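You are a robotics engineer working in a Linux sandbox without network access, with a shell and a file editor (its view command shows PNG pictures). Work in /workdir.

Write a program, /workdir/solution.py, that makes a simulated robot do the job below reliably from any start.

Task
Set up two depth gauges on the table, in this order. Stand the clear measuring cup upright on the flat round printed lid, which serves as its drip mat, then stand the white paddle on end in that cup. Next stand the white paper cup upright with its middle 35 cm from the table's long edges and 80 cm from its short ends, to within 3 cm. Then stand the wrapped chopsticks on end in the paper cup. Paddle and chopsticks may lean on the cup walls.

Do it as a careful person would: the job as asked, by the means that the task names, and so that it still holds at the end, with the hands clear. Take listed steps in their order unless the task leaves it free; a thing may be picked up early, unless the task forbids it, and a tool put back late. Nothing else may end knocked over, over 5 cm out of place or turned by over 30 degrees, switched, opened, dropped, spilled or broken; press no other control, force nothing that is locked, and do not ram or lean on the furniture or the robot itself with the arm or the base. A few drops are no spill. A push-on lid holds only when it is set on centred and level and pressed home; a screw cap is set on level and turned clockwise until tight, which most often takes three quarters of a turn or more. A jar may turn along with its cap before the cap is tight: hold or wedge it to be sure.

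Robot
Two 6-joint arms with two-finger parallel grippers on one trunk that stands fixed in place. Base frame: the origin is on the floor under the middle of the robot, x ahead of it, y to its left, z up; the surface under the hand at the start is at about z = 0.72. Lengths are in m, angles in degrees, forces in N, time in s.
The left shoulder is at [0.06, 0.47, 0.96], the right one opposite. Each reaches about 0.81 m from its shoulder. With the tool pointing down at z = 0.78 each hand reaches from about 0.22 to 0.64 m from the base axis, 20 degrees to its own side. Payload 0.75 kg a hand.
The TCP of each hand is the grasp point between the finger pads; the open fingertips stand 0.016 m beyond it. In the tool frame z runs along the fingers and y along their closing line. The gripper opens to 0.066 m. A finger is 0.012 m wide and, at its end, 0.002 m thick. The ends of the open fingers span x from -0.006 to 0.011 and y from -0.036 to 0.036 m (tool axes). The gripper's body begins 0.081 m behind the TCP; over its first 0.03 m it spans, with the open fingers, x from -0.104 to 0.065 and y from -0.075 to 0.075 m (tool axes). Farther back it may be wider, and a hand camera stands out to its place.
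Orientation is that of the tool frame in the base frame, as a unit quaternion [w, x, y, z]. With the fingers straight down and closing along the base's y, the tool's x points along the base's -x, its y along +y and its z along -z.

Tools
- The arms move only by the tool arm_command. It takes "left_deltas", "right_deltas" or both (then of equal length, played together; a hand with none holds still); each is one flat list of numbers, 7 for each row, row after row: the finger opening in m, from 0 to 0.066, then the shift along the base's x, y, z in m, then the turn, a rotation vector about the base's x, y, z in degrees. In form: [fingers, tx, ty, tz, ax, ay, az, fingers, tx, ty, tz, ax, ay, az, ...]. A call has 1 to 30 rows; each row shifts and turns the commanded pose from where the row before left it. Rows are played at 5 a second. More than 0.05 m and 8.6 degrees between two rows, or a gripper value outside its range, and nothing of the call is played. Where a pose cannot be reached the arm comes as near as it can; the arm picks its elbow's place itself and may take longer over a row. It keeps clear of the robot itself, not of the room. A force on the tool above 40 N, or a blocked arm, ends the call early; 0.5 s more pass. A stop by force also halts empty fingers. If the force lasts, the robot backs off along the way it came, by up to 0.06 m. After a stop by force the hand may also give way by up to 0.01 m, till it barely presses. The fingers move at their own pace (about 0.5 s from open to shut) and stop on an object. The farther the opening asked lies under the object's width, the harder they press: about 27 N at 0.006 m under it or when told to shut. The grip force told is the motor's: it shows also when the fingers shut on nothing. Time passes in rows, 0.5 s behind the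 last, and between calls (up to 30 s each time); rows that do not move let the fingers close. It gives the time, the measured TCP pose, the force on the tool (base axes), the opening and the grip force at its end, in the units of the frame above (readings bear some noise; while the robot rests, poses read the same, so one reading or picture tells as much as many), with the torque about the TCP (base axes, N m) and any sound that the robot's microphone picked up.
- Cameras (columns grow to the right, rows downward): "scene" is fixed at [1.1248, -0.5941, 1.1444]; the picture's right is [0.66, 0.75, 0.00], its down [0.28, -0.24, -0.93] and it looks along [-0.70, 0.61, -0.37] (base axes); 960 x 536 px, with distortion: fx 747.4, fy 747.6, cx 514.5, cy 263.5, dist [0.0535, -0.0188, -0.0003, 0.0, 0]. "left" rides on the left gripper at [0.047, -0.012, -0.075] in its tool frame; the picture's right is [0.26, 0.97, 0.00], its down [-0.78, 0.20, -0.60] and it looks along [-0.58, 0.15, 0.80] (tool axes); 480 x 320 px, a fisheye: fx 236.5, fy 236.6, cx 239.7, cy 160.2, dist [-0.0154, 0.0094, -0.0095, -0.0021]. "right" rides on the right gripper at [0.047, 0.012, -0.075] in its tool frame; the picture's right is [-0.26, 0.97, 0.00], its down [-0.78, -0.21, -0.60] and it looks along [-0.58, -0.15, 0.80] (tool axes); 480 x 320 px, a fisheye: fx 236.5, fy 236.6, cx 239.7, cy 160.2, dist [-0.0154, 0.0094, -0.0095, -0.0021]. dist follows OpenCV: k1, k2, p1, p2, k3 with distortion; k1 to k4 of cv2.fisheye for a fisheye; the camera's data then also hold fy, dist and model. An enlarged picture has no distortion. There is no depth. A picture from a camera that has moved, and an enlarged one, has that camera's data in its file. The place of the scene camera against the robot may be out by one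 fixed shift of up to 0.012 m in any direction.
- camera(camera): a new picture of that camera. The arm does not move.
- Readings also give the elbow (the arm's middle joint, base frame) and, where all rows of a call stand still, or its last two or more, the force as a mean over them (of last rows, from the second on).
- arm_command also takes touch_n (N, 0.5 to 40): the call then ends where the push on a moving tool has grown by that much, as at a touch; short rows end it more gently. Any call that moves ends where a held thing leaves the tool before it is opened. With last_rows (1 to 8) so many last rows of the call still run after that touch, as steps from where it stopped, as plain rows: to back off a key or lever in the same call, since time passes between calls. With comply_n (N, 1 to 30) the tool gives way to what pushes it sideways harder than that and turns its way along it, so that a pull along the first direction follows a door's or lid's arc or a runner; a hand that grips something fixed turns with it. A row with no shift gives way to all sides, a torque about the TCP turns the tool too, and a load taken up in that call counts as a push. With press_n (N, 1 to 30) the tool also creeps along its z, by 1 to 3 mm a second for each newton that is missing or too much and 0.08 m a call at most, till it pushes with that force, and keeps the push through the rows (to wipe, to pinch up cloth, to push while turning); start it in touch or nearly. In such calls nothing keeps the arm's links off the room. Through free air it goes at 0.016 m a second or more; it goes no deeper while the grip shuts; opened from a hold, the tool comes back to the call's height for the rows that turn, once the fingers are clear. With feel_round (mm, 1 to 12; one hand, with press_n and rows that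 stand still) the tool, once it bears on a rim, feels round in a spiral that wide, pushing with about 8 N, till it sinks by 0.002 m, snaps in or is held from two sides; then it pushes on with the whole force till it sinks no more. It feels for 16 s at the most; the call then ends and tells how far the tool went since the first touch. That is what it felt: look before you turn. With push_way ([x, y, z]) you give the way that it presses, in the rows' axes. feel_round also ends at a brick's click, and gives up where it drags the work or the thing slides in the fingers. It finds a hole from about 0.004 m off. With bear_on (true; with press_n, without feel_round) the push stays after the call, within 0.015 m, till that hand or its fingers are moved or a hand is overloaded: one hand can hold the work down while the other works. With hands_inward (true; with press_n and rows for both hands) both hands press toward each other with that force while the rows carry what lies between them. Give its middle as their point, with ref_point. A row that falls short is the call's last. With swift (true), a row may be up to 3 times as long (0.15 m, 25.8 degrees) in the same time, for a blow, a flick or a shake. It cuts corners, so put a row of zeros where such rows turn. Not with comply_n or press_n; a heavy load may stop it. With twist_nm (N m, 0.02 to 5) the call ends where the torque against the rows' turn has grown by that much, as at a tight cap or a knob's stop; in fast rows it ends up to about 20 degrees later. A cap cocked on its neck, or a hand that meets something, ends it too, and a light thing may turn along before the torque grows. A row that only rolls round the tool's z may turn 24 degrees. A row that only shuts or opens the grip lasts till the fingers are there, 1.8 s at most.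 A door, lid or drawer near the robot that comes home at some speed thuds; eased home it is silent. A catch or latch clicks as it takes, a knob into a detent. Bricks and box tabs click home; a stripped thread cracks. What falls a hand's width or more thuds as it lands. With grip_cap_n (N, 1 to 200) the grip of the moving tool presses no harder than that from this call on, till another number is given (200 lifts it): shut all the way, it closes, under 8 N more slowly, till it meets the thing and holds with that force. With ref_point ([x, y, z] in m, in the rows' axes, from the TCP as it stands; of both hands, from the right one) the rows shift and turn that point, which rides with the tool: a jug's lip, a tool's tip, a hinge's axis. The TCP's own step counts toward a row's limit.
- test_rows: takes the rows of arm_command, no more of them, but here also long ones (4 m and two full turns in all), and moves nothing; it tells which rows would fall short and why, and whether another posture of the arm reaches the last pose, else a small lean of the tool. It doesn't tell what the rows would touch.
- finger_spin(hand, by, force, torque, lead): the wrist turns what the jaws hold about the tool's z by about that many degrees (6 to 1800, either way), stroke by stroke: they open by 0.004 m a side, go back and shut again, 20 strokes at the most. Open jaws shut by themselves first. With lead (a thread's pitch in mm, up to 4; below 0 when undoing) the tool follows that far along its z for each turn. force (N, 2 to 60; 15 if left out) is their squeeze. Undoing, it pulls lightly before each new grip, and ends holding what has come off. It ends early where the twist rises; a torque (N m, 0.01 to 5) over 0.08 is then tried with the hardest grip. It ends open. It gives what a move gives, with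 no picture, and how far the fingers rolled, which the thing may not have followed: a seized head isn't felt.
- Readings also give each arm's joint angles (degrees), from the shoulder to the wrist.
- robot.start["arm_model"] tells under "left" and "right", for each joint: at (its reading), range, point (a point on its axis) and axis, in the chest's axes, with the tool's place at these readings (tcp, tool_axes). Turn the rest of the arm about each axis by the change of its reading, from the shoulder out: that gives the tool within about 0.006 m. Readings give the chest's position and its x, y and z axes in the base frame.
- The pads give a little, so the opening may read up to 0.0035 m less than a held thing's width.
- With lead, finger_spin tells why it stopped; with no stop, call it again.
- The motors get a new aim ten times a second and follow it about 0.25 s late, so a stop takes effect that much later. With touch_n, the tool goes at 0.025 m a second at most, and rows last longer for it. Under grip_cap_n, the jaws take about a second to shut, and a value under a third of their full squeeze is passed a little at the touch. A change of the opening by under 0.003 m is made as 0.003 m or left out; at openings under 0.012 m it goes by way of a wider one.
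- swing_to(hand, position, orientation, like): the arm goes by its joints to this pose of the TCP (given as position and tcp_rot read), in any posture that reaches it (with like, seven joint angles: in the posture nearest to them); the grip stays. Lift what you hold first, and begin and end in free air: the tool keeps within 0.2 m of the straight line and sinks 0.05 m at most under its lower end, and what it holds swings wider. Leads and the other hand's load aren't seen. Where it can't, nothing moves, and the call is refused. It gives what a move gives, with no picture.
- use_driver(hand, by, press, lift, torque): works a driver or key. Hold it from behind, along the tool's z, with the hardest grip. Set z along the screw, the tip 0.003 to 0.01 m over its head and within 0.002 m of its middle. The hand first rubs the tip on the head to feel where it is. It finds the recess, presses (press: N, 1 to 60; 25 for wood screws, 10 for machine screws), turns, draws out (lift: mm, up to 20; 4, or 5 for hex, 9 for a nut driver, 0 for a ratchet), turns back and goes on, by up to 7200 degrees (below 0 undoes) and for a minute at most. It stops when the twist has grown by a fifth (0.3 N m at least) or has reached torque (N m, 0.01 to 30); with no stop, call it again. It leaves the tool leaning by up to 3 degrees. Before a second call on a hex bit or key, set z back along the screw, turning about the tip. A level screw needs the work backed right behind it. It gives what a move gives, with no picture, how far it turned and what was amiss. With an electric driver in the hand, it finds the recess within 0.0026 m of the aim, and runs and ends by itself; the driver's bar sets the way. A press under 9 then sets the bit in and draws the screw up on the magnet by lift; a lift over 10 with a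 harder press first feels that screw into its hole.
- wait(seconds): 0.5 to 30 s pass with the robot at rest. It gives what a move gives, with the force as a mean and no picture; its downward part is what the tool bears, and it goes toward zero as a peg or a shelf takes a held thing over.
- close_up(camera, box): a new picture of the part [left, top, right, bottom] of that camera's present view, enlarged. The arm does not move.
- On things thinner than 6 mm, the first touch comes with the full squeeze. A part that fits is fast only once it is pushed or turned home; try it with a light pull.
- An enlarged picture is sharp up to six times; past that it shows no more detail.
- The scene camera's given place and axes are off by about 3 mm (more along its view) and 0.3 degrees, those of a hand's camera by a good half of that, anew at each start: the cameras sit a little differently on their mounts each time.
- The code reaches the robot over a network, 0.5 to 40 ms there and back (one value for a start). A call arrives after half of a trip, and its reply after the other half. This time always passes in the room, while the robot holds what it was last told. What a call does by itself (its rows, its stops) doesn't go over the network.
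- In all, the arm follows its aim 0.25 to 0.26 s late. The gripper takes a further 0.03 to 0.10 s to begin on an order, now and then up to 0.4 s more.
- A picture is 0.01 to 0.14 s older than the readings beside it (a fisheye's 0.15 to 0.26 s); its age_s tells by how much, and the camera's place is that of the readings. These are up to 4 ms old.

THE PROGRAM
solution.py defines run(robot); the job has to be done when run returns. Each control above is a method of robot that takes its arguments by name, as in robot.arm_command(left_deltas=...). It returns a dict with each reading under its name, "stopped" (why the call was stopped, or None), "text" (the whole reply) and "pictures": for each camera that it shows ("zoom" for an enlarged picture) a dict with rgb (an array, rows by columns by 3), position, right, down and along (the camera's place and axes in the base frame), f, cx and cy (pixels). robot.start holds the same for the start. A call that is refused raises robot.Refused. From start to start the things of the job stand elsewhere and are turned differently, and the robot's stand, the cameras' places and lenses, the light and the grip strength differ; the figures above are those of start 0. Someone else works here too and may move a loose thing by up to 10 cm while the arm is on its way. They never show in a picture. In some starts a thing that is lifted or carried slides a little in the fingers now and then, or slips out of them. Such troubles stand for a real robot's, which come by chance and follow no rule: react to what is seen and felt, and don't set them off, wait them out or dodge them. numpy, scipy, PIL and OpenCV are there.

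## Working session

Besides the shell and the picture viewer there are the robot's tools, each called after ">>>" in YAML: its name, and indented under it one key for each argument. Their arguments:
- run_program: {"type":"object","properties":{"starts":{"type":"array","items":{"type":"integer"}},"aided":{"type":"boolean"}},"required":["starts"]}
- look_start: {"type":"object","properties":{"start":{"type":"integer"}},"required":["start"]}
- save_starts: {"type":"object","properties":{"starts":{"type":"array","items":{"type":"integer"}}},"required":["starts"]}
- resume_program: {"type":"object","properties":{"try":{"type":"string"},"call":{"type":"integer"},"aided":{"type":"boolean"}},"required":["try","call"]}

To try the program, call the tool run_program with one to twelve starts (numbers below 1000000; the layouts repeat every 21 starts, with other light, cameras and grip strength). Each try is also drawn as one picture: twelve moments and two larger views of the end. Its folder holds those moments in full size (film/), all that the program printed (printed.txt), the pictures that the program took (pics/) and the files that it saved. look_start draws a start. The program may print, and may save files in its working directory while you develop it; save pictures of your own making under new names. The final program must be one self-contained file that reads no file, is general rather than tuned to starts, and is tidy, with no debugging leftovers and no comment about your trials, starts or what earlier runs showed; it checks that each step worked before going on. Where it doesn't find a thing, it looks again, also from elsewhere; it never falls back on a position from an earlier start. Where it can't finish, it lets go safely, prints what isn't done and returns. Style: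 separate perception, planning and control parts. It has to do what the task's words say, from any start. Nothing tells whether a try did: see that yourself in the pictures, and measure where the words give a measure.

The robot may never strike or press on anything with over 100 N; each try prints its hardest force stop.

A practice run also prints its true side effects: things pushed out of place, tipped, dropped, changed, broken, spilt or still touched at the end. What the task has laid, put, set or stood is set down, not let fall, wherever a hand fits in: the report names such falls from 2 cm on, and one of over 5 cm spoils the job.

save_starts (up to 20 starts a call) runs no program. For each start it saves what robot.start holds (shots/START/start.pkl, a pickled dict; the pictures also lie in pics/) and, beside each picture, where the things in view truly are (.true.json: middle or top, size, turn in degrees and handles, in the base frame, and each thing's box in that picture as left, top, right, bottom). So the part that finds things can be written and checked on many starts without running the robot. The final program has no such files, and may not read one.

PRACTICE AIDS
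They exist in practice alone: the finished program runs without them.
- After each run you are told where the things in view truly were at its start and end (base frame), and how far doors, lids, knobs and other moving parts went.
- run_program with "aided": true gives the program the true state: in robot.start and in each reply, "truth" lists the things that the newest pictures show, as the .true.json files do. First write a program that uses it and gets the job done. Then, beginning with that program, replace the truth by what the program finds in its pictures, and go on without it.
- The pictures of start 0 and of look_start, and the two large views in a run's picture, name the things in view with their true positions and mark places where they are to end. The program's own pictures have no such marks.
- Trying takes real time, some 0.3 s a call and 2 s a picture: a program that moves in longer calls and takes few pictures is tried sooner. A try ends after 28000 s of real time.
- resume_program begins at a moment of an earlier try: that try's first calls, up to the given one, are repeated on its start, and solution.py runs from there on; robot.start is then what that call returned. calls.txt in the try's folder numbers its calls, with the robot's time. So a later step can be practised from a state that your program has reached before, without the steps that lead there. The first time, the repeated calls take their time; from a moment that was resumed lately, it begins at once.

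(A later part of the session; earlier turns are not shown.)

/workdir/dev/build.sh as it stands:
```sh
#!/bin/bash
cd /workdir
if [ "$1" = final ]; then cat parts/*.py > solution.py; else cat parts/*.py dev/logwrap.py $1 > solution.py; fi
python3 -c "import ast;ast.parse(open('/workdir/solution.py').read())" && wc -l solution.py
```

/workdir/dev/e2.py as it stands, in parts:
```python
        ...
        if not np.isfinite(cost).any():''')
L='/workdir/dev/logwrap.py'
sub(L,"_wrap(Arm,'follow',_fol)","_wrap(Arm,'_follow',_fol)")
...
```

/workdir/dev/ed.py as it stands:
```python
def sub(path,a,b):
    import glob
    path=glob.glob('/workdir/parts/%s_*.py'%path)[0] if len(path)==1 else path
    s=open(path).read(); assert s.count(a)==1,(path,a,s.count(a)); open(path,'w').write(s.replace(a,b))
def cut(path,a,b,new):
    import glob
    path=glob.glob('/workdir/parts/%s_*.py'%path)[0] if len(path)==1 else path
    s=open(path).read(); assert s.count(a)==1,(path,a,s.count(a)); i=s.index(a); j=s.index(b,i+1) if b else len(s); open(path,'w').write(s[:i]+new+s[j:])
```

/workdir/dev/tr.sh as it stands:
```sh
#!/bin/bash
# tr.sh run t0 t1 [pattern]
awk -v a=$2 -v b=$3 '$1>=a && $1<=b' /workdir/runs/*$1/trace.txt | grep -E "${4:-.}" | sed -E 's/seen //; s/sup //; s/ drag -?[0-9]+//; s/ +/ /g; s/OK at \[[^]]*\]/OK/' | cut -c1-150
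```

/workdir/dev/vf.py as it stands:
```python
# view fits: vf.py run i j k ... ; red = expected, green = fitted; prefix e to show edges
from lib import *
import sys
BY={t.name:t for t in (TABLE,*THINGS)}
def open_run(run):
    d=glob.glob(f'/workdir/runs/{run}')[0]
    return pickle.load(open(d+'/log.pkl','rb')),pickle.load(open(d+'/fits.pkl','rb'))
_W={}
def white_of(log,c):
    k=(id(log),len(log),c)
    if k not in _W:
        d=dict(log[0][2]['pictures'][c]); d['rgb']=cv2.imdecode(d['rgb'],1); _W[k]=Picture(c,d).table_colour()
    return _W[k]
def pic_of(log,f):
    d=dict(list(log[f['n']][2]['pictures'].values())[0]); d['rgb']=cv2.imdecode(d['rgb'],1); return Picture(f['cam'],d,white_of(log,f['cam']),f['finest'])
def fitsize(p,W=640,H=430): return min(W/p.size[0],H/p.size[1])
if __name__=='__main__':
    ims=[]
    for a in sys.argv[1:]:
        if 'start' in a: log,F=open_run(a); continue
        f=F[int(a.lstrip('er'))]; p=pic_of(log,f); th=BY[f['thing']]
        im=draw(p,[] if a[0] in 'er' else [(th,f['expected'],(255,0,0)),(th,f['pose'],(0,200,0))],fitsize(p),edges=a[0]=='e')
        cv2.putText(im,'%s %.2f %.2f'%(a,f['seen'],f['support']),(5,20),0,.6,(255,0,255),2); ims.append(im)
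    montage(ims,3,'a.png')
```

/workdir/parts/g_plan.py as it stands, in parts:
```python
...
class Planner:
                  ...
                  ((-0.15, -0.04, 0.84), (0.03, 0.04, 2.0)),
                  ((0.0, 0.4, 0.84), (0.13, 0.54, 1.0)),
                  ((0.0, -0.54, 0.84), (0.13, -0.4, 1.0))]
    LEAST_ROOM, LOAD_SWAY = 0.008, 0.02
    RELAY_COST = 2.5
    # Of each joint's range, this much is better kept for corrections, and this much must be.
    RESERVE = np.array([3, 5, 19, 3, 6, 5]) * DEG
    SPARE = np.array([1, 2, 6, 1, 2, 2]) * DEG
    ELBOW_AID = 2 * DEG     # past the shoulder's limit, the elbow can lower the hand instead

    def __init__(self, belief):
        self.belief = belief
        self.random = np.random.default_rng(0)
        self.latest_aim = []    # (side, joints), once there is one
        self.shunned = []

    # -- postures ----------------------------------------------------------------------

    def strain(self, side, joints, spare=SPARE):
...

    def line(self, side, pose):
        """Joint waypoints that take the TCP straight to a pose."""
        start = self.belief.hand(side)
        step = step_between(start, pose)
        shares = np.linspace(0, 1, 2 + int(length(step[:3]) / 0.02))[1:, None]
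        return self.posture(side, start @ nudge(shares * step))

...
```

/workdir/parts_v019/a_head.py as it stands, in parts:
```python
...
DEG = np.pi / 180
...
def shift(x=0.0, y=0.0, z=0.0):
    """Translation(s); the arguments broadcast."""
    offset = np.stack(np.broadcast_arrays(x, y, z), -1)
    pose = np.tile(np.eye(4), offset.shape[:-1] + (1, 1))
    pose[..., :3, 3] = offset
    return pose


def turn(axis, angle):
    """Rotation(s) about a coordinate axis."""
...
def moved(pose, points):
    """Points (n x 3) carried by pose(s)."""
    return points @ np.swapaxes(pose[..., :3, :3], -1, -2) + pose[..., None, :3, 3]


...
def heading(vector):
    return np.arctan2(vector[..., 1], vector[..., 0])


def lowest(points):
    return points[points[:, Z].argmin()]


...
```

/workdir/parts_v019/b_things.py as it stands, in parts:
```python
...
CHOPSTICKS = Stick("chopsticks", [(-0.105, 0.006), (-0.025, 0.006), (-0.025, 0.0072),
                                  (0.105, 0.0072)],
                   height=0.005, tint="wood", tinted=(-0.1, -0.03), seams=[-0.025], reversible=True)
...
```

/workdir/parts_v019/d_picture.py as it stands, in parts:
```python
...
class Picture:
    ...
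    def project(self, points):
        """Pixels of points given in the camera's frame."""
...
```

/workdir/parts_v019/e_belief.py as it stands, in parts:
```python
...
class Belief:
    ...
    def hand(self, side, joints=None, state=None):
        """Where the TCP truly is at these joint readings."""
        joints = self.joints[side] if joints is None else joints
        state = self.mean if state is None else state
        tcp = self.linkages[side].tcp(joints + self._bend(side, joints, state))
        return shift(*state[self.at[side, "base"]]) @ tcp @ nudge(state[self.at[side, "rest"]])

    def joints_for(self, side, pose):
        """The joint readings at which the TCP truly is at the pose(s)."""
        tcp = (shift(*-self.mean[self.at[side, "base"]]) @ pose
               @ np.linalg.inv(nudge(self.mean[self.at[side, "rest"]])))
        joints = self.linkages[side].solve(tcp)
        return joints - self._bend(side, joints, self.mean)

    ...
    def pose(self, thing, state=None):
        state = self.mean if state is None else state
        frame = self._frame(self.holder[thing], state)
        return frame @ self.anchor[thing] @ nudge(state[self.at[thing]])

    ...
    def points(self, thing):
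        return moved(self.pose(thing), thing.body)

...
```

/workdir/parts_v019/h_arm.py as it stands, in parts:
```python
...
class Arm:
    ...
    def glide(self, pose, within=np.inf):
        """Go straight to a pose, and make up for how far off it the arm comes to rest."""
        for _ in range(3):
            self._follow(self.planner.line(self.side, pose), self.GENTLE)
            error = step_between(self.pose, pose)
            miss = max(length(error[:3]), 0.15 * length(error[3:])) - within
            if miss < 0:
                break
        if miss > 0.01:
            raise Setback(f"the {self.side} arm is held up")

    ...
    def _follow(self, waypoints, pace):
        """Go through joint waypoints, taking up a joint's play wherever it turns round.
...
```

View /workdir/runs/031_start217/film.png

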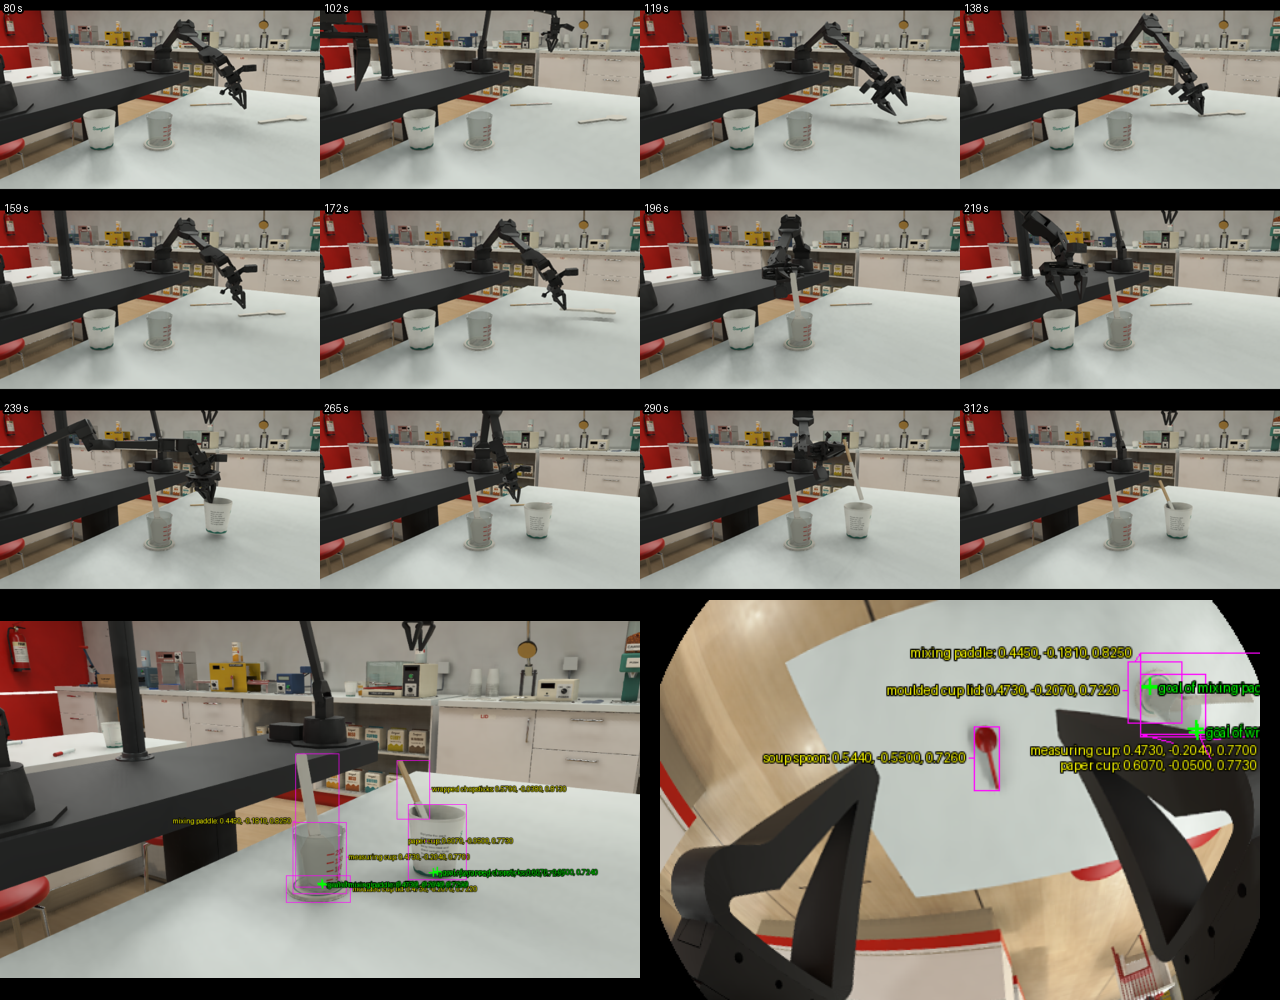

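```bash
cd /workdir && cat > /tmp/e5.py <<'EOF'
import sys; sys.path.insert(0,'/workdir/dev')
from ed import *
sub('g','''    def line(self, side, pose):
''','''    def eased(self, side, pose):
        """The pose, leaning about a load's foot by the few degrees that keep the elbow bent."""
        belief, load, tcp = self.belief, self.belief.load(side), pose[:3, 3]
        foot = lowest(belief.points(load))[Z] - belief.hand(side)[Z, 3] if load else 0
        pivot = shift(*tcp) @ shift(z=foot) @ turn(Z, heading(belief.linkages[side].base - tcp))
        poses = pivot @ turn(Y, np.linspace(0, 6, 13) * DEG) @ np.linalg.inv(pivot) @ pose
        return poses[np.argmax(belief.joints_for(side, poses)[:, 2] > self.BENT)]

    def line(self, side, pose):
''')
sub('g','''    ELBOW_AID = 2 * DEG     # past the shoulder's limit, the elbow can lower the hand instead
''','''    ELBOW_AID = 2 * DEG     # past the shoulder's limit, the elbow can lower the hand instead
    BENT = 34 * DEG         # of the elbow
''')
sub('h','''        for _ in range(3):
            self._follow(self.planner.line''','''        pose = self.planner.eased(self.side, pose)
        for _ in range(3):
            self._follow(self.planner.line''')
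EOF
python3 /tmp/e5.py && dev/build.sh && cd dev && (timeout 560 python3 t_plan.py 0 21 > o1.txt 2>&1 & timeout 560 python3 t_plan.py 100 130 0.09 > o2.txt 2>&1; wait); grep -c room o1.txt o2.txt; grep -h -v room o1.txt o2.txt | sort | uniq -c | head; grep -h -o "room [-0-9]*" o1.txt o2.txt | sort -k2 -n | head -3
```

```text
1776 solution.py
o1.txt:21
o2.txt:30
room -4
room -3
room 7
```

>>> run_program:
  starts: [301,302,303,304,305,306,307,308,309,310,311,322]

```text
start 301: the program ran to its end; ended at 233 s after 152 calls; force stops 0; side effects: none; picture: runs/033_start301/film.png
truly, at the start (base frame, m): measuring cup middle [0.651, -0.198, 0.765], turned 114.0 degrees; moulded cup lid middle [0.473, -0.207, 0.722], turned 97.0 degrees; mixing paddle middle [0.7, 0.246, 0.724], turned 49.0 degrees; beaker top [0.651, -0.198, 0.724], turned 114.0 degrees; paper cup middle [0.327, -0.308, 0.773], turned -175.0 degrees; wrapped chopsticks middle [0.448, 0.303, 0.722], turned 39.0 degrees; line cup top [0.327, -0.308, 0.724], turned -175.0 degrees; soup spoon middle [0.544, -0.55, 0.726], turned 180.0 degrees
truly, at the end (base frame, m): measuring cup middle [0.471, -0.205, 0.77], turned 87.0 degrees; moulded cup lid middle [0.472, -0.205, 0.722], turned 97.0 degrees; mixing paddle middle [0.462, -0.169, 0.824], turned -75.0 degrees; beaker top [0.471, -0.205, 0.729], turned 87.0 degrees; paper cup middle [0.601, -0.052, 0.773], turned 120.0 degrees; first drawing table top [0.6, -0.05, 0.72], turned 180.0 degrees; wrapped chopsticks middle [0.565, -0.038, 0.823], turned -18.0 degrees; line cup top [0.601, -0.052, 0.724], turned 120.0 degrees; soup spoon middle [0.544, -0.55, 0.726], turned 180.0 degrees
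145 Setback: there is no clear way for the right hand.

start 302: the program ran to its end; ended at 281 s after 183 calls; force stops 0; side effects: none; picture: runs/033_start302/film.png
truly, at the start (base frame, m): measuring cup middle [0.641, -0.374, 0.765], turned -171.0 degrees; moulded cup lid middle [0.692, -0.175, 0.722], turned 143.0 degrees; mixing paddle middle [0.616, 0.09, 0.724], turned -99.0 degrees; beaker top [0.641, -0.374, 0.724], turned -171.0 degrees; paper cup middle [0.412, -0.284, 0.773], turned -14.0 degrees; first drawing table top [0.55, 0.0, 0.72], turned 180.0 degrees; wrapped chopsticks middle [0.385, 0.263, 0.722], turned -46.0 degrees; line cup top [0.412, -0.284, 0.724], turned -14.0 degrees
truly, at the end (base frame, m): measuring cup middle [0.69, -0.177, 0.77], turned -118.0 degrees; moulded cup lid middle [0.691, -0.175, 0.722], turned 143.0 degrees; mixing paddle middle [0.678, -0.212, 0.824], turned 72.0 degrees; beaker top [0.69, -0.177, 0.729], turned -118.0 degrees; paper cup middle [0.552, 0.005, 0.773], turned 86.0 degrees; first drawing table top [0.55, 0.0, 0.72], turned 180.0 degrees; wrapped chopsticks middle [0.58, -0.009, 0.813], turned 153.0 degrees; line cup top [0.552, 0.005, 0.724], turned 86.0 degrees

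start 303: the program ran to its end; ended at 290 s after 184 calls; force stops 0; side effects: none; picture: runs/033_start303/film.png
truly, at the start (base frame, m): measuring cup middle [0.693, -0.469, 0.765], turned 8.0 degrees; moulded cup lid middle [0.685, -0.231, 0.722], turned -156.0 degrees; mixing paddle middle [0.555, 0.137, 0.724], turned 70.0 degrees; beaker top [0.693, -0.469, 0.724], turned 8.0 degrees; paper cup middle [0.299, -0.287, 0.773], turned -94.0 degrees; first drawing table top [0.55, -0.1, 0.72], turned -180.0 degrees; wrapped chopsticks middle [0.278, 0.268, 0.722], turned 86.0 degrees; line cup top [0.299, -0.287, 0.724], turned -94.0 degrees; soup spoon middle [0.603, -0.6, 0.726], turned 180.0 degrees
truly, at the end (base frame, m): measuring cup middle [0.679, -0.237, 0.77], turned 14.0 degrees; moulded cup lid middle [0.685, -0.231, 0.722], turned -156.0 degrees; mixing paddle middle [0.665, -0.271, 0.824], turned 68.0 degrees; beaker top [0.679, -0.237, 0.729], turned 14.0 degrees; paper cup middle [0.549, -0.099, 0.773], turned -175.0 degrees; first drawing table top [0.55, -0.1, 0.72], turned -180.0 degrees; wrapped chopsticks middle [0.541, -0.069, 0.813], turned 103.0 degrees; line cup top [0.549, -0.099, 0.724], turned -175.0 degrees
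225 Setback: the chopsticks slipped out of the fingers.

start 304: the program ran to its end; ended at 272 s after 185 calls; force stops 1, the hardest at 40 N; side effects: none; picture: runs/033_start304/film.png
truly, at the start (base frame, m): measuring cup middle [0.666, -0.506, 0.765], turned -25.0 degrees; moulded cup lid middle [0.577, -0.312, 0.722], turned 132.0 degrees; mixing paddle middle [0.532, 0.204, 0.724], turned -169.0 degrees; beaker top [0.666, -0.506, 0.724], turned -25.0 degrees; paper cup middle [0.409, -0.263, 0.773], turned 44.0 degrees; first drawing table top [0.5, -0.15, 0.72], turned 180.0 degrees; wrapped chopsticks middle [0.296, 0.011, 0.722], turned -159.0 degrees; line cup top [0.409, -0.263, 0.724], turned 44.0 degrees; soup spoon middle [0.567, -0.65, 0.726], turned 180.0 degrees
truly, at the end (base frame, m): measuring cup middle [0.582, -0.314, 0.77], turned 16.0 degrees; moulded cup lid middle [0.578, -0.312, 0.722], turned 132.0 degrees; mixing paddle middle [0.612, -0.335, 0.824], turned 146.0 degrees; beaker top [0.582, -0.314, 0.729], turned 16.0 degrees; paper cup middle [0.5, -0.148, 0.773], turned 78.0 degrees; first drawing table top [0.5, -0.15, 0.72], turned 180.0 degrees; wrapped chopsticks middle [0.476, -0.129, 0.813], turned -39.0 degrees; line cup top [0.5, -0.148, 0.724], turned 78.0 degrees

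start 305: the program ran to its end; ended at 325 s after 211 calls; force stops 0; side effects: none; picture: runs/033_start305/film.png
truly, at the start (base frame, m): measuring cup middle [0.636, -0.433, 0.765], turned -135.0 degrees; moulded cup lid middle [0.631, -0.193, 0.722], turned -135.0 degrees; mixing paddle middle [0.697, 0.262, 0.724], turned -66.0 degrees; beaker top [0.636, -0.433, 0.724], turned -135.0 degrees; paper cup middle [0.283, -0.26, 0.773], turned 96.0 degrees; first drawing table top [0.5, -0.05, 0.72], turned 180.0 degrees; wrapped chopsticks middle [0.314, 0.215, 0.722], turned -153.0 degrees; line cup top [0.283, -0.26, 0.724], turned 96.0 degrees; soup spoon middle [0.527, -0.55, 0.726], turned 180.0 degrees
truly, at the end (base frame, m): measuring cup middle [0.631, -0.196, 0.77], turned -133.0 degrees; moulded cup lid middle [0.632, -0.194, 0.722], turned -135.0 degrees; mixing paddle middle [0.619, -0.231, 0.824], turned 71.0 degrees; beaker top [0.631, -0.196, 0.729], turned -133.0 degrees; paper cup middle [0.502, -0.055, 0.773], turned -161.0 degrees; first drawing table top [0.5, -0.05, 0.72], turned 180.0 degrees; wrapped chopsticks middle [0.505, -0.024, 0.813], turned -98.0 degrees; line cup top [0.502, -0.055, 0.724], turned -161.0 degrees; soup spoon middle [0.527, -0.55, 0.726], turned 180.0 degrees
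214 Setback: lost sight of the paper cup.

start 306: the program ran to its end; ended at 270 s after 190 calls; force stops 0; side effects: none; picture: runs/033_start306/film.png
truly, at the start (base frame, m): measuring cup middle [0.571, -0.293, 0.765], turned 125.0 degrees; moulded cup lid middle [0.377, -0.128, 0.722], turned 27.0 degrees; mixing paddle middle [0.551, 0.195, 0.724], turned -97.0 degrees; beaker top [0.571, -0.293, 0.724], turned 125.0 degrees; paper cup middle [0.244, -0.273, 0.773], turned 77.0 degrees; first drawing table top [0.55, 0.0, 0.72], turned -180.0 degrees; wrapped chopsticks middle [0.379, 0.168, 0.722], turned 74.0 degrees; line cup top [0.244, -0.273, 0.724], turned 77.0 degrees; soup spoon middle [0.489, -0.5, 0.726], turned 180.0 degrees
truly, at the end (base frame, m): measuring cup middle [0.375, -0.126, 0.77], turned 132.0 degrees; moulded cup lid middle [0.377, -0.126, 0.722], turned 27.0 degrees; mixing paddle middle [0.381, -0.089, 0.824], turned -100.0 degrees; beaker top [0.375, -0.126, 0.729], turned 132.0 degrees; paper cup middle [0.555, -0.007, 0.773], turned -15.0 degrees; first drawing table top [0.55, 0.0, 0.72], turned -180.0 degrees; wrapped chopsticks middle [0.554, 0.024, 0.813], turned 91.0 degrees; line cup top [0.555, -0.007, 0.724], turned -15.0 degrees; soup spoon middle [0.489, -0.5, 0.726], turned 180.0 degrees
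32 Setback: lost sight of the measuring cup.
232 Setback: lost sight of the paper cup.

start 307: the program ran to its end; ended at 287 s after 185 calls; force stops 0; side effects: none; picture: runs/033_start307/film.png
truly, at the start (base frame, m): measuring cup middle [0.736, -0.306, 0.765], turned 13.0 degrees; moulded cup lid middle [0.62, -0.105, 0.722], turned -124.0 degrees; mixing paddle middle [0.692, 0.201, 0.724], turned 117.0 degrees; beaker top [0.736, -0.306, 0.724], turned 13.0 degrees; paper cup middle [0.329, -0.356, 0.773], turned -10.0 degrees; first drawing table top [0.45, 0.0, 0.72], turned 180.0 degrees; wrapped chopsticks middle [0.383, 0.095, 0.722], turned 9.0 degrees; line cup top [0.329, -0.356, 0.724], turned -10.0 degrees; soup spoon middle [0.555, -0.545, 0.726], turned 180.0 degrees
truly, at the end (base frame, m): measuring cup middle [0.624, -0.1, 0.77], turned 42.0 degrees; moulded cup lid middle [0.62, -0.106, 0.722], turned -124.0 degrees; mixing paddle middle [0.615, -0.136, 0.825], turned 76.0 degrees; beaker top [0.624, -0.1, 0.729], turned 42.0 degrees; paper cup middle [0.45, -0.001, 0.773], turned 118.0 degrees; first drawing table top [0.45, 0.0, 0.72], turned 180.0 degrees; wrapped chopsticks middle [0.454, -0.031, 0.813], turned 100.0 degrees; line cup top [0.45, -0.001, 0.724], turned 118.0 degrees; soup spoon middle [0.555, -0.545, 0.726], turned 180.0 degrees

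start 308: the program ran to its end; ended at 290 s after 203 calls; force stops 0; side effects: none; picture: runs/033_start308/film.png
truly, at the start (base frame, m): measuring cup middle [0.449, -0.431, 0.765], turned -99.0 degrees; moulded cup lid middle [0.532, -0.254, 0.722], turned -148.0 degrees; mixing paddle middle [0.509, 0.154, 0.724], turned -146.0 degrees; beaker top [0.449, -0.431, 0.724], turned -99.0 degrees; paper cup middle [0.304, -0.44, 0.773], turned -159.0 degrees; first drawing table top [0.55, -0.1, 0.72], turned -180.0 degrees; wrapped chopsticks middle [0.351, 0.139, 0.722], turned 104.0 degrees; line cup top [0.304, -0.44, 0.724], turned -159.0 degrees; soup spoon middle [0.488, -0.6, 0.726], turned 180.0 degrees
truly, at the end (base frame, m): measuring cup middle [0.534, -0.252, 0.77], turned -93.0 degrees; moulded cup lid middle [0.534, -0.254, 0.722], turned -148.0 degrees; mixing paddle middle [0.554, -0.283, 0.825], turned 123.0 degrees; beaker top [0.534, -0.252, 0.729], turned -93.0 degrees; paper cup middle [0.553, -0.097, 0.773], turned -26.0 degrees; first drawing table top [0.55, -0.1, 0.72], turned -180.0 degrees; wrapped chopsticks middle [0.524, -0.087, 0.813], turned -19.0 degrees; line cup top [0.553, -0.097, 0.724], turned -26.0 degrees; soup spoon middle [0.488, -0.6, 0.726], turned 180.0 degrees
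87 Setback: the paddle slipped out of the fingers.

start 309: the program ran to its end; ended at 229 s after 152 calls; force stops 0; side effects: none; picture: runs/033_start309/film.png
truly, at the start (base frame, m): measuring cup middle [0.637, -0.32, 0.765], turned 60.0 degrees; moulded cup lid middle [0.532, -0.158, 0.722], turned -63.0 degrees; mixing paddle middle [0.504, 0.353, 0.724], turned 88.0 degrees; beaker top [0.637, -0.32, 0.724], turned 60.0 degrees; paper cup middle [0.254, -0.106, 0.773], turned -50.0 degrees; first drawing table top [0.55, 0.0, 0.72], turned -180.0 degrees; wrapped chopsticks middle [0.256, 0.329, 0.722], turned 86.0 degrees; line cup top [0.254, -0.106, 0.724], turned -50.0 degrees; soup spoon middle [0.502, -0.5, 0.726], turned 180.0 degrees
truly, at the end (base frame, m): measuring cup middle [0.526, -0.151, 0.77], turned 87.0 degrees; moulded cup lid middle [0.533, -0.159, 0.722], turned -63.0 degrees; mixing paddle middle [0.495, -0.131, 0.824], turned -34.0 degrees; beaker top [0.526, -0.151, 0.729], turned 87.0 degrees; paper cup middle [0.558, 0.004, 0.773], turned 33.0 degrees; wrapped chopsticks middle [0.527, 0.003, 0.813], turned -178.0 degrees; line cup top [0.558, 0.004, 0.724], turned 33.0 degrees; soup spoon middle [0.502, -0.5, 0.726], turned 180.0 degrees

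start 310: the program ran to its end; ended at 341 s after 224 calls; force stops 0; side effects: none; picture: runs/033_start310/film.png
truly, at the start (base frame, m): measuring cup middle [0.574, -0.339, 0.765], turned -99.0 degrees; moulded cup lid middle [0.514, -0.136, 0.722], turned -146.0 degrees; mixing paddle middle [0.639, 0.251, 0.724], turned 107.0 degrees; beaker top [0.574, -0.339, 0.724], turned -99.0 degrees; paper cup middle [0.457, -0.275, 0.773], turned 17.0 degrees; first drawing table top [0.5, 0.15, 0.72], turned 180.0 degrees; wrapped chopsticks middle [0.433, 0.354, 0.722], turned -159.0 degrees; line cup top [0.457, -0.275, 0.724], turned 17.0 degrees; soup spoon middle [0.605, -0.523, 0.726], turned 180.0 degrees
truly, at the end (base frame, m): measuring cup middle [0.522, -0.133, 0.77], turned -56.0 degrees; moulded cup lid middle [0.515, -0.136, 0.722], turned -147.0 degrees; mixing paddle middle [0.559, -0.132, 0.824], turned -179.0 degrees; beaker top [0.522, -0.133, 0.729], turned -56.0 degrees; paper cup middle [0.497, 0.155, 0.773], turned 88.0 degrees; first drawing table top [0.5, 0.15, 0.72], turned 180.0 degrees; wrapped chopsticks middle [0.527, 0.162, 0.813], turned -166.0 degrees; line cup top [0.497, 0.155, 0.724], turned 88.0 degrees

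start 311: the program ran to its end; ended at 292 s after 188 calls; force stops 0; side effects: none; picture: runs/033_start311/film.png
truly, at the start (base frame, m): measuring cup middle [0.521, -0.313, 0.765], turned 84.0 degrees; moulded cup lid middle [0.671, -0.176, 0.722], turned 143.0 degrees; mixing paddle middle [0.55, 0.126, 0.724], turned -103.0 degrees; beaker top [0.521, -0.313, 0.724], turned 84.0 degrees; paper cup middle [0.382, -0.306, 0.773], turned -161.0 degrees; first drawing table top [0.5, -0.05, 0.72], turned 180.0 degrees; wrapped chopsticks middle [0.377, 0.225, 0.722], turned 45.0 degrees; line cup top [0.382, -0.306, 0.724], turned -161.0 degrees
truly, at the end (base frame, m): measuring cup middle [0.673, -0.174, 0.77], turned 11.0 degrees; moulded cup lid middle [0.672, -0.176, 0.722], turned 143.0 degrees; mixing paddle middle [0.658, -0.207, 0.824], turned 65.0 degrees; beaker top [0.673, -0.174, 0.729], turned 11.0 degrees; paper cup middle [0.499, -0.05, 0.773], turned -74.0 degrees; first drawing table top [0.5, -0.05, 0.72], turned 180.0 degrees; wrapped chopsticks middle [0.494, -0.02, 0.813], turned 94.0 degrees; line cup top [0.499, -0.05, 0.724], turned -74.0 degrees

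start 322: the program ran to its end; ended at 224 s after 145 calls; force stops 0; side effects: none; picture: runs/033_start322/film.png
truly, at the start (base frame, m): measuring cup middle [0.651, -0.198, 0.765], turned 114.0 degrees; moulded cup lid middle [0.473, -0.207, 0.722], turned 97.0 degrees; mixing paddle middle [0.7, 0.246, 0.724], turned 49.0 degrees; beaker top [0.651, -0.198, 0.724], turned 114.0 degrees; paper cup middle [0.327, -0.308, 0.773], turned -175.0 degrees; wrapped chopsticks middle [0.448, 0.303, 0.722], turned 39.0 degrees; line cup top [0.327, -0.308, 0.724], turned -175.0 degrees; soup spoon middle [0.544, -0.55, 0.726], turned 180.0 degrees
truly, at the end (base frame, m): measuring cup middle [0.473, -0.208, 0.77], turned 158.0 degrees; moulded cup lid middle [0.472, -0.208, 0.722], turned 97.0 degrees; mixing paddle middle [0.466, -0.172, 0.824], turned -79.0 degrees; beaker top [0.473, -0.208, 0.729], turned 158.0 degrees; paper cup middle [0.6, -0.051, 0.773], turned 107.0 degrees; first drawing table top [0.6, -0.05, 0.72], turned 180.0 degrees; wrapped chopsticks middle [0.591, -0.022, 0.813], turned -73.0 degrees; line cup top [0.6, -0.051, 0.724], turned 107.0 degrees; soup spoon middle [0.544, -0.55, 0.726], turned 180.0 degrees
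```

```bash
cd /workdir && dev/tr.sh 033_start301 180 240 | grep -v -E "fit[0-9]+ .. (table|lid|measur|paddle)" | cut -c1-150 | head -44; tail -3 runs/033_start301/trace.txt;  grep -A1 '!!!' runs/033_start304/trace.txt | cut -c1-170
```

```text
 182.0 #116 move l to [0.385 0.250 0.797] q [-43 25 113 27 46 -106] off [-3.7 2.1 -6.3] 1.7deg F [2 -2 5] w 0.0657
 182.0 #117 fit122 lw chopst 0.99 0.84 sur 0 tint 1.00 [-3 1 0 -0 0 -0] OK yaw 40 elev 0.0
 182.0 #118 fit123 sw chopst 0.74 0.94 sur 0 tint 0.25 [-0 -0 0 0 0 -0] OK yaw 40 elev 0.0
 184.7 #119 move l to [0.384 0.250 0.762] q [-43 29 115 30 39 -110] off [-0.5 0.3 0.8] 0.3deg F [1 -3 6] w 0.0657
 184.7 #120 fit125 lw chopst 0.98 0.85 sur 0 tint 1.00 [2 0 -1 0 0 -0] OK yaw 40 elev 0.0
 184.7 #121 fit126 sw chopst 0.74 0.94 sur 0 tint 0.25 [-1 -0 0 0 0 -0] OK yaw 40 elev 0.0
 187.5 #122 move l to [0.384 0.250 0.744] q [-42 32 114 32 37 -112] off [0.1 0.2 -0.5] 0.2deg F [-9 5 6] w 0.0439
 188.8 #123 move l to [0.384 0.250 0.740] q [-42 32 114 32 37 -112] off [-0.0 0.1 0.5] 0.4deg F [-7 5 6] w 0.0439
 190.2 #124 move l to [0.384 0.250 0.737] q [-42 33 114 33 37 -112] off [0.3 0.6 -0.3] 0.2deg F [-7 7 6] w 0.0439
 191.5 #125 move l to [0.384 0.250 0.734] q [-42 33 114 33 37 -112] off [0.8 0.1 1.6] 0.2deg F [-6 6 10] w 0.0442
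 193.9 #127 fingers l 0 -> 0.0109 33.0
 195.9 #128 move l to [0.385 0.250 0.771] q [-42 28 114 29 41 -108] off [0.9 -0.3 0.4] 0.3deg F [8 -5 -10] w 0.0109
 195.9 #129 fit128 lw chopst 0.57 0.93 sur 0 tint 1.00 [-1 -1 -0 0 1 -1] OK yaw 39 elev -1.0
 195.9 #130 fit129 sw chopst 0.99 0.91 sur 0 tint 0.67 [0 0 1 0 -1 0] OK yaw 39 elev -0.1
 195.9 #130 PLACE
 205.6 #132 move l to [0.526 -0.025 1.049] q [-56 41 72 118 46 52] off [5.0 -4.6 -11.5] 2.3deg F [-11 16 2] w 0.0109
 205.6 #133 fit131 lw chopst 0.57 0.89 sur 0 tint 1.00 [0 1 -0 0 0 1] OK yaw -17 elev -66.1
 205.6 #133 fit132 lw paper 0.43 0.87 sur 0 tint 0.00 [-1 -1 -0 0 -0 0] OK
 205.6 #134 fit133 sw chopst 1.00 0.75 sur 1 tint 1.00 [-1 1 0 1 0 1] OK yaw -18 elev -66.2
 205.6 #134 fit134 sw paper 1.00 0.94 sur 0 tint 1.00 [-1 -0 0 0 0 -0] OK
 208.7 #135 move l to [0.524 -0.025 1.008] q [-56 43 76 124 50 44] off [-0.4 -0.3 1.3] 0.4deg F [2 -2 5] w 0.0109
 208.7 #136 fit138 lw chopst 0.55 0.89 sur 0 tint 1.00 [0 -1 -0 0 0 -1] OK yaw -19 elev -64.8
 208.7 #136 fit139 lw paper 0.43 0.89 sur 1 tint 0.00 [1 -0 -1 0 -0 0] OK
 208.7 #137 fit140 sw chopst 1.00 0.78 sur 1 tint 1.00 [-0 1 2 1 0 1] OK yaw -20 elev -65.1
 208.7 #137 fit141 sw paper 1.00 0.97 sur 0 tint 1.00 [-1 0 0 0 0 -0] OK
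 213.2 #138 move l to [0.523 -0.025 0.887] q [-56 57 74 130 59 32] off [-1.6 1.8 4.6] 0.6deg F [-7 12 8] w 0.0109
 214.5 #139 move l to [0.524 -0.025 0.887] q [-56 58 74 131 59 32] off [-1.0 -0.6 3.2] 0.7deg F [-11 12 9] w 0.0109
 214.5 #140 fit145 lw paper 0.33 0.87 sur 1 tint 0.00 [4 3 -1 0 0 -0] OK
 214.5 #141 fit146 sw paper 1.00 0.92 sur 0 tint 1.00 [2 4 0 -0 0 -0] LOOSE OK
 216.9 #142 fingers l 0.044 -> 0.0439 0.0
 220.9 #143 move l to [0.522 -0.023 1.018] q [-56 43 75 122 50 46] off [3.5 -1.5 -6.8] 0.6deg F [-2 -1 -8] w 0.0439
 222.2 #144 fingers l 0.066 -> 0.0657 0.0
 222.2 #145 fit148 lw paper 0.91 0.96 sur 1 tint 0.00 [-1 -2 1 0 0 0] OK
 222.2 #145 fit151 lw chopst 0.20 0.83 sur 2 tint 0.00 [-2 -2 5 4 3 2]
 222.2 #146 fit152 lz chopst 0.19 0.97 sur 8 tint 0.00 [1 3 -2 -54 -1 -5]
 222.2 #146 LOCATE
 222.2 #147 fit153 sw paper 1.00 0.90 sur 0 tint 1.00 [0 1 0 -0 0 -0] OK
 222.2 #147 fit157 sw chopst 0.42 0.67 sur 5 tint 0.83 [-1 -1 4 29 2 6] INCUP at [0.573 -0.037 0.813] yaw -30 elev -56.3
 222.2 #147 TODO []
 222.2 #147 FREE_HANDS
 231.7 #149 move l to [0.320 0.551 1.101] q [18 -13 92 -2 104 16] off [-0.0 0.7 22.1] 3.1deg F [12 2 7] w 0.0657
 231.7 #149 LOCATE
 231.7 #150 fit158 sw paper 1.00 0.90 sur 0 tint 1.00 [0 0 0 -0 0 -0] OK
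 231.7 #150 fit162 sw chopst 0.41 0.63 sur 7 tint 0.83 [-1 5 4 20 1 2]
 231.7 #152 left offset [-0.7 0.5 -0.6 2.5 -0.7 0.6] base [-6.1 -3.0 -2.6] mount [-1.3 1.4 1.0 0.2 -0.0 -0.0]
 231.7 #152 right offset [0.5 0.2 -0.4 -2.0 -0.4 -2.2] base [-3.9 -0.0 0.9] mount [0.1 -1.7 -1.5 0.0 -0.0 -0.0]
 231.7 #152 scene [6.3 6.6 5.0 -0.3 0.2 -0.2] cpu 52
 159.0 #111 !!! stopped in row 4 (right hand): the force on the tool passed its limit at 40 N (the readings are from after the stop); the commanded pose is now the measur
 159.0 #111  move r to [0.618 -0.339 1.028] q [23 36 37 -25 84 -129] off [13.4 10.3 63.3] 7.3deg F [-30 -13 -15] w 0.0170 drag 6
```

View /workdir/runs/033_start301/film.png

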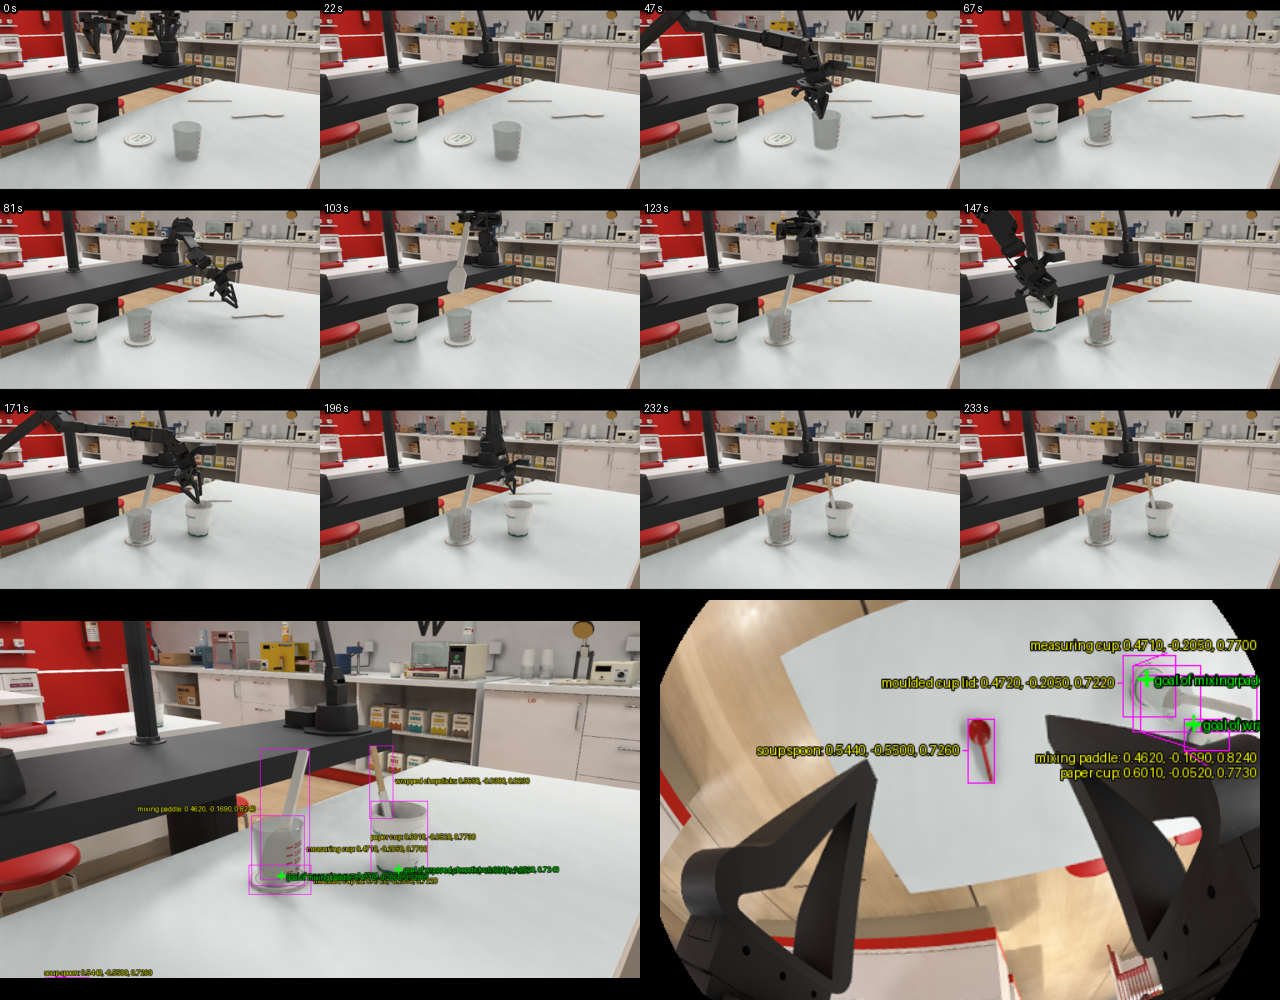

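```bash
cd /workdir/dev && cat > hyp.py <<'EOF'
from vf import *
log,F=open_run('033_start301'); ims=[]
def cam_from(fi):   # camera <- world via the cup fit: only position known, so use chopstick expectation
    return F[fi]
for fi,n in ((162,None),(152,None),(146,None)):
    f=F[fi]; p=pic_of(log,f); im=np.uint8(p.rgb).copy(); sc=4 if p.lens else 1
    im=cv2.resize(im,None,fx=sc,fy=sc,interpolation=cv2.INTER_CUBIC)
    if f['cam']=='scene':
        view=np.linalg.inv(p.pose); cupf=F[158]['pose']; off=(p.pose@cupf)[:3,3]-[.601,-.052,.72]
        for el,col in ((69.5,(0,255,0)),(47,(255,0,0))):
            P=shift(*off)@shift(.565,-.038,.823)@turn(Z,-18*DEG)@turn(Y,el*DEG)@shift(z=-.0025)
            if fi==162:
                for u in p.project(moved(view@P,CHOPSTICKS.border)): cv2.circle(im,tuple(np.int32((u+.5)*sc)),1,col,-1)
        u=np.int32(p.project(moved(view,np.array([[.58,-.045,.83]])+off))[0]*sc); im=im[u[1]-330:u[1]+330,u[0]-260:u[0]+260]
    ims.append(cv2.resize(im,(int(im.shape[1]*500/im.shape[0]),500)))
cv2.imwrite('a.png',np.hstack(ims)[...,::-1])
EOF
python3 hyp.py
```

```text
(no output)
```

View /workdir/dev/a.png

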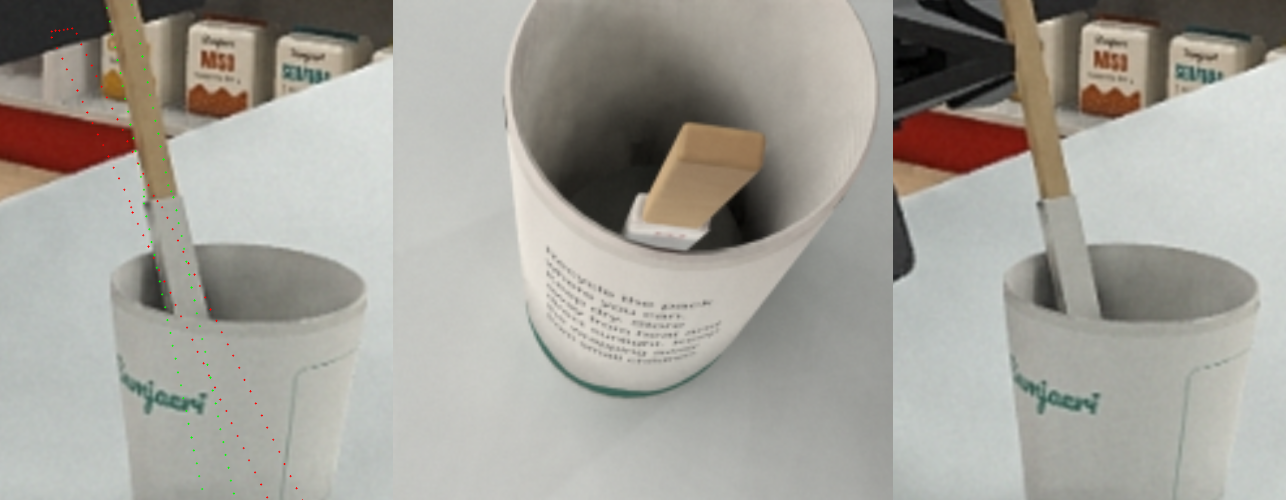

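```bash
cd /workdir && dev/tr.sh 033_start306 222 250 | grep -v -E "fit[0-9]+ .. (table|lid|measur|paddle)" | cut -c1-130 | head -30; echo; dev/tr.sh 033_start301 128 168 | grep -v -E " fit[0-9]+ " | cut -c1-130 | head -22; grep -E "room -" dev/o1.txt dev/o2.txt | cut -c1-260
```

```text
 225.2 #152 move l to [0.536 0.077 1.016] q [-24 36 85 -110 64 -55] off [0.3 1.4 0.9] 0.6deg F [2 1 4] w 0.0108
 225.2 #153 fit192 lw chopst 0.64 0.87 sur 0 tint 1.00 [1 -0 1 -0 -0 -0] OK yaw 100 elev 64.6
 225.2 #153 fit193 lw paper 0.44 0.92 sur 1 tint 0.00 [-0 -2 -1 -0 0 -0] OK
 225.2 #154 fit194 sw chopst 0.24 0.68 sur 0 tint 0.00 [-0 1 -5 0 -3 -1]
 225.2 #155 fit195 sz chopst 0.22 0.87 sur 2 tint 0.00 [-1 -3 -7 0 -4 1]
 225.2 #155 fit196 sw paper 0.86 0.91 sur 0 tint 0.38 [-0 1 0 -0 -0 -0] OK
 230.2 #156 move l to [0.536 0.076 0.894] q [-24 51 85 -116 69 -41] off [-5.0 -0.3 1.8] 0.2deg F [-14 6 8] w 0.0108
 231.6 #157 move l to [0.536 0.076 0.894] q [-24 52 83 -116 69 -41] off [0.6 0.6 -0.9] 0.4deg F [-15 6 8] w 0.0108
 231.6 #158 fit200 lw paper 0.42 0.66 sur 2 tint 0.00 [5 -5 1 0 0 0]
 231.6 #159 fit201 lz paper 0.44 0.61 sur 1 tint 0.00 [5 -6 1 0 0 0]
 231.6 #160 fit202 sw paper 0.26 0.60 sur 5 tint 0.00 [11 10 -0 -0 0 -0]
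 231.6 #161 fit203 sz paper 0.19 0.58 sur 4 tint 0.00 [12 9 -0 0 0 -0]
 231.6 #161 PRINT Setback: lost sight of the paper cup.
 231.6 #161 LIFT_CLEAR
 236.9 #162 move l to [0.537 0.077 1.028] q [-24 37 83 -109 63 -57] off [3.5 0.2 -9.6] 1.0deg F [3 -1 -10] w 0.0108
 236.9 #162 LOCATE
 236.9 #163 fit204 sw paper 0.86 0.94 sur 2 tint 0.50 [7 -6 0 -0 -0 -0] LOOSE OK
 236.9 #163 fit208 sw chopst 0.22 0.81 sur 1 tint 0.00 [-0 -1 -8 0 -5 -0]
 236.9 #164 fit209 sz chopst 0.21 0.84 sur 1 tint 0.00 [-0 -2 -8 0 -5 0]
 236.9 #165 fit211 lw paper 0.42 0.92 sur 1 tint 0.00 [-1 -4 -1 -0 -0 -0] OK
 236.9 #165 fit214 lw chopst 0.62 0.85 sur 0 tint 1.00 [1 -0 -5 0 -4 0] LOOSE OK yaw 98 elev 62.2
 236.9 #165 TODO ['chopsticks']
 236.9 #165 PLACE
 241.2 #166 move l to [0.556 0.069 1.055] q [-22 42 62 -94 70 -76] off [3.1 0.2 9.1] 1.2deg F [-19 7 -1] w 0.0108
 241.2 #167 fit218 lw chopst 0.60 0.95 sur 0 tint 1.00 [-1 0 -0 0 0 -0] OK yaw 91 elev 63.6
 241.2 #167 fit219 lw paper 0.49 0.94 sur 0 tint 0.00 [-1 -0 -1 0 -0 -0] OK
 241.2 #168 fit220 sw chopst 0.51 0.83 sur 1 tint 1.00 [-5 -0 -2 1 -1 -0] OK yaw 91 elev 63.2
 241.2 #168 fit221 sw paper 1.00 0.97 sur 0 tint 0.38 [0 -1 0 0 0 0] OK
 244.9 #169 move l to [0.557 0.070 1.016] q [-22 45 65 -95 70 -70] off [-1.2 -0.3 0.1] 0.5deg F [-16 5 2] w 0.0108
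 244.9 #170 fit225 lw chopst 0.61 0.92 sur 1 tint 1.00 [3 1 1 -0 -0 -0] OK yaw 90 elev 64.6

 131.4 #83 move l to [0.319 0.550 1.102] q [19 -12 90 -2 106 18] off [-0.3 2.9 24.9] 3.5deg F [10 2 4] w 0.0657
 135.4 #84 move r to [0.370 -0.308 0.878] q [10 10 122 41 56 -98] off [-2.9 -1.8 -3.5] 1.1deg F [4 -1 7] w 0.0660
 138.2 #87 move r to [0.371 -0.308 0.853] q [10 13 123 43 52 -101] off [-0.8 0.8 0.2] 0.5deg F [3 -0 6] w 0.0660
 141.4 #90 move r to [0.370 -0.309 0.818] q [10 18 124 46 48 -108] off [-0.8 -0.6 -1.3] 0.3deg F [3 1 7] w 0.0281
 142.8 #91 fingers r 0 -> 0.0043 33.5
 144.9 #92 move r to [0.370 -0.310 0.852] q [10 13 123 42 52 -102] off [-0.7 -0.8 0.5] 0.4deg F [-3 0 -11] w 0.0043
 144.9 #95 PLACE
 144.9 #95 PRINT Setback: there is no clear way for the right hand.
 144.9 #95 LIFT_CLEAR
 144.9 #95 LOCATE
 144.9 #97 TODO ['paper cup', 'chopsticks']
 144.9 #97 PLACE
 153.0 #98 move r to [0.615 -0.089 0.852] q [34 58 43 2 52 11] off [-0.6 -1.8 -14.6] 1.9deg F [-27 -18 1] w 0.0043
 156.1 #101 move r to [0.618 -0.088 0.837] q [33 58 43 6 49 6] off [0.7 2.0 0.3] 0.1deg F [27 18 -2] w 0.0043
 159.2 #104 move r to [0.616 -0.089 0.825] q [34 58 46 2 47 11] off [-0.6 -1.0 -0.0] 0.5deg F [2 1 3] w 0.0043
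 160.5 #105 move r to [0.616 -0.088 0.822] q [34 58 45 3 48 12] off [-1.1 -0.3 0.2] 0.4deg F [-27 -19 1] w 0.0043
 161.8 #106 move r to [0.616 -0.088 0.819] q [34 59 45 3 47 11] off [1.6 3.1 4.5] 0.9deg F [9 6 6] w 0.0043
 163.1 #107 move r to [0.616 -0.088 0.821] q [34 59 45 3 48 12] off [-1.1 0.1 -1.3] 0.6deg F [13 9 5] w 0.0043
 164.5 #108 move r to [0.616 -0.088 0.817] q [34 59 45 3 47 11] off [0.1 1.2 2.8] 0.5deg F [3 3 7] w 0.0043
 166.7 #110 fingers r 0.028 -> 0.0284 0.1
dev/o2.txt:101 lid[ 60.0 -12.0]159 | r mea 0.8 t16 | l pad 6.0/7.2 t20 | r pap 0.5 t6 | l cho 2.5 t20 | room -3 [102, 184, 105, 181] T 132 cpu 4
dev/o2.txt:105 lid[ 57.0 -14.0]158 | r mea 0.3 t16 | l padR 11.8/6.3 t15 | r pad 2.3 t10 | r pap 0.4 t6 | l cho 2.9 t10 | room -4 [67, 76, 159, 97, 194] T 151 cpu 4
```

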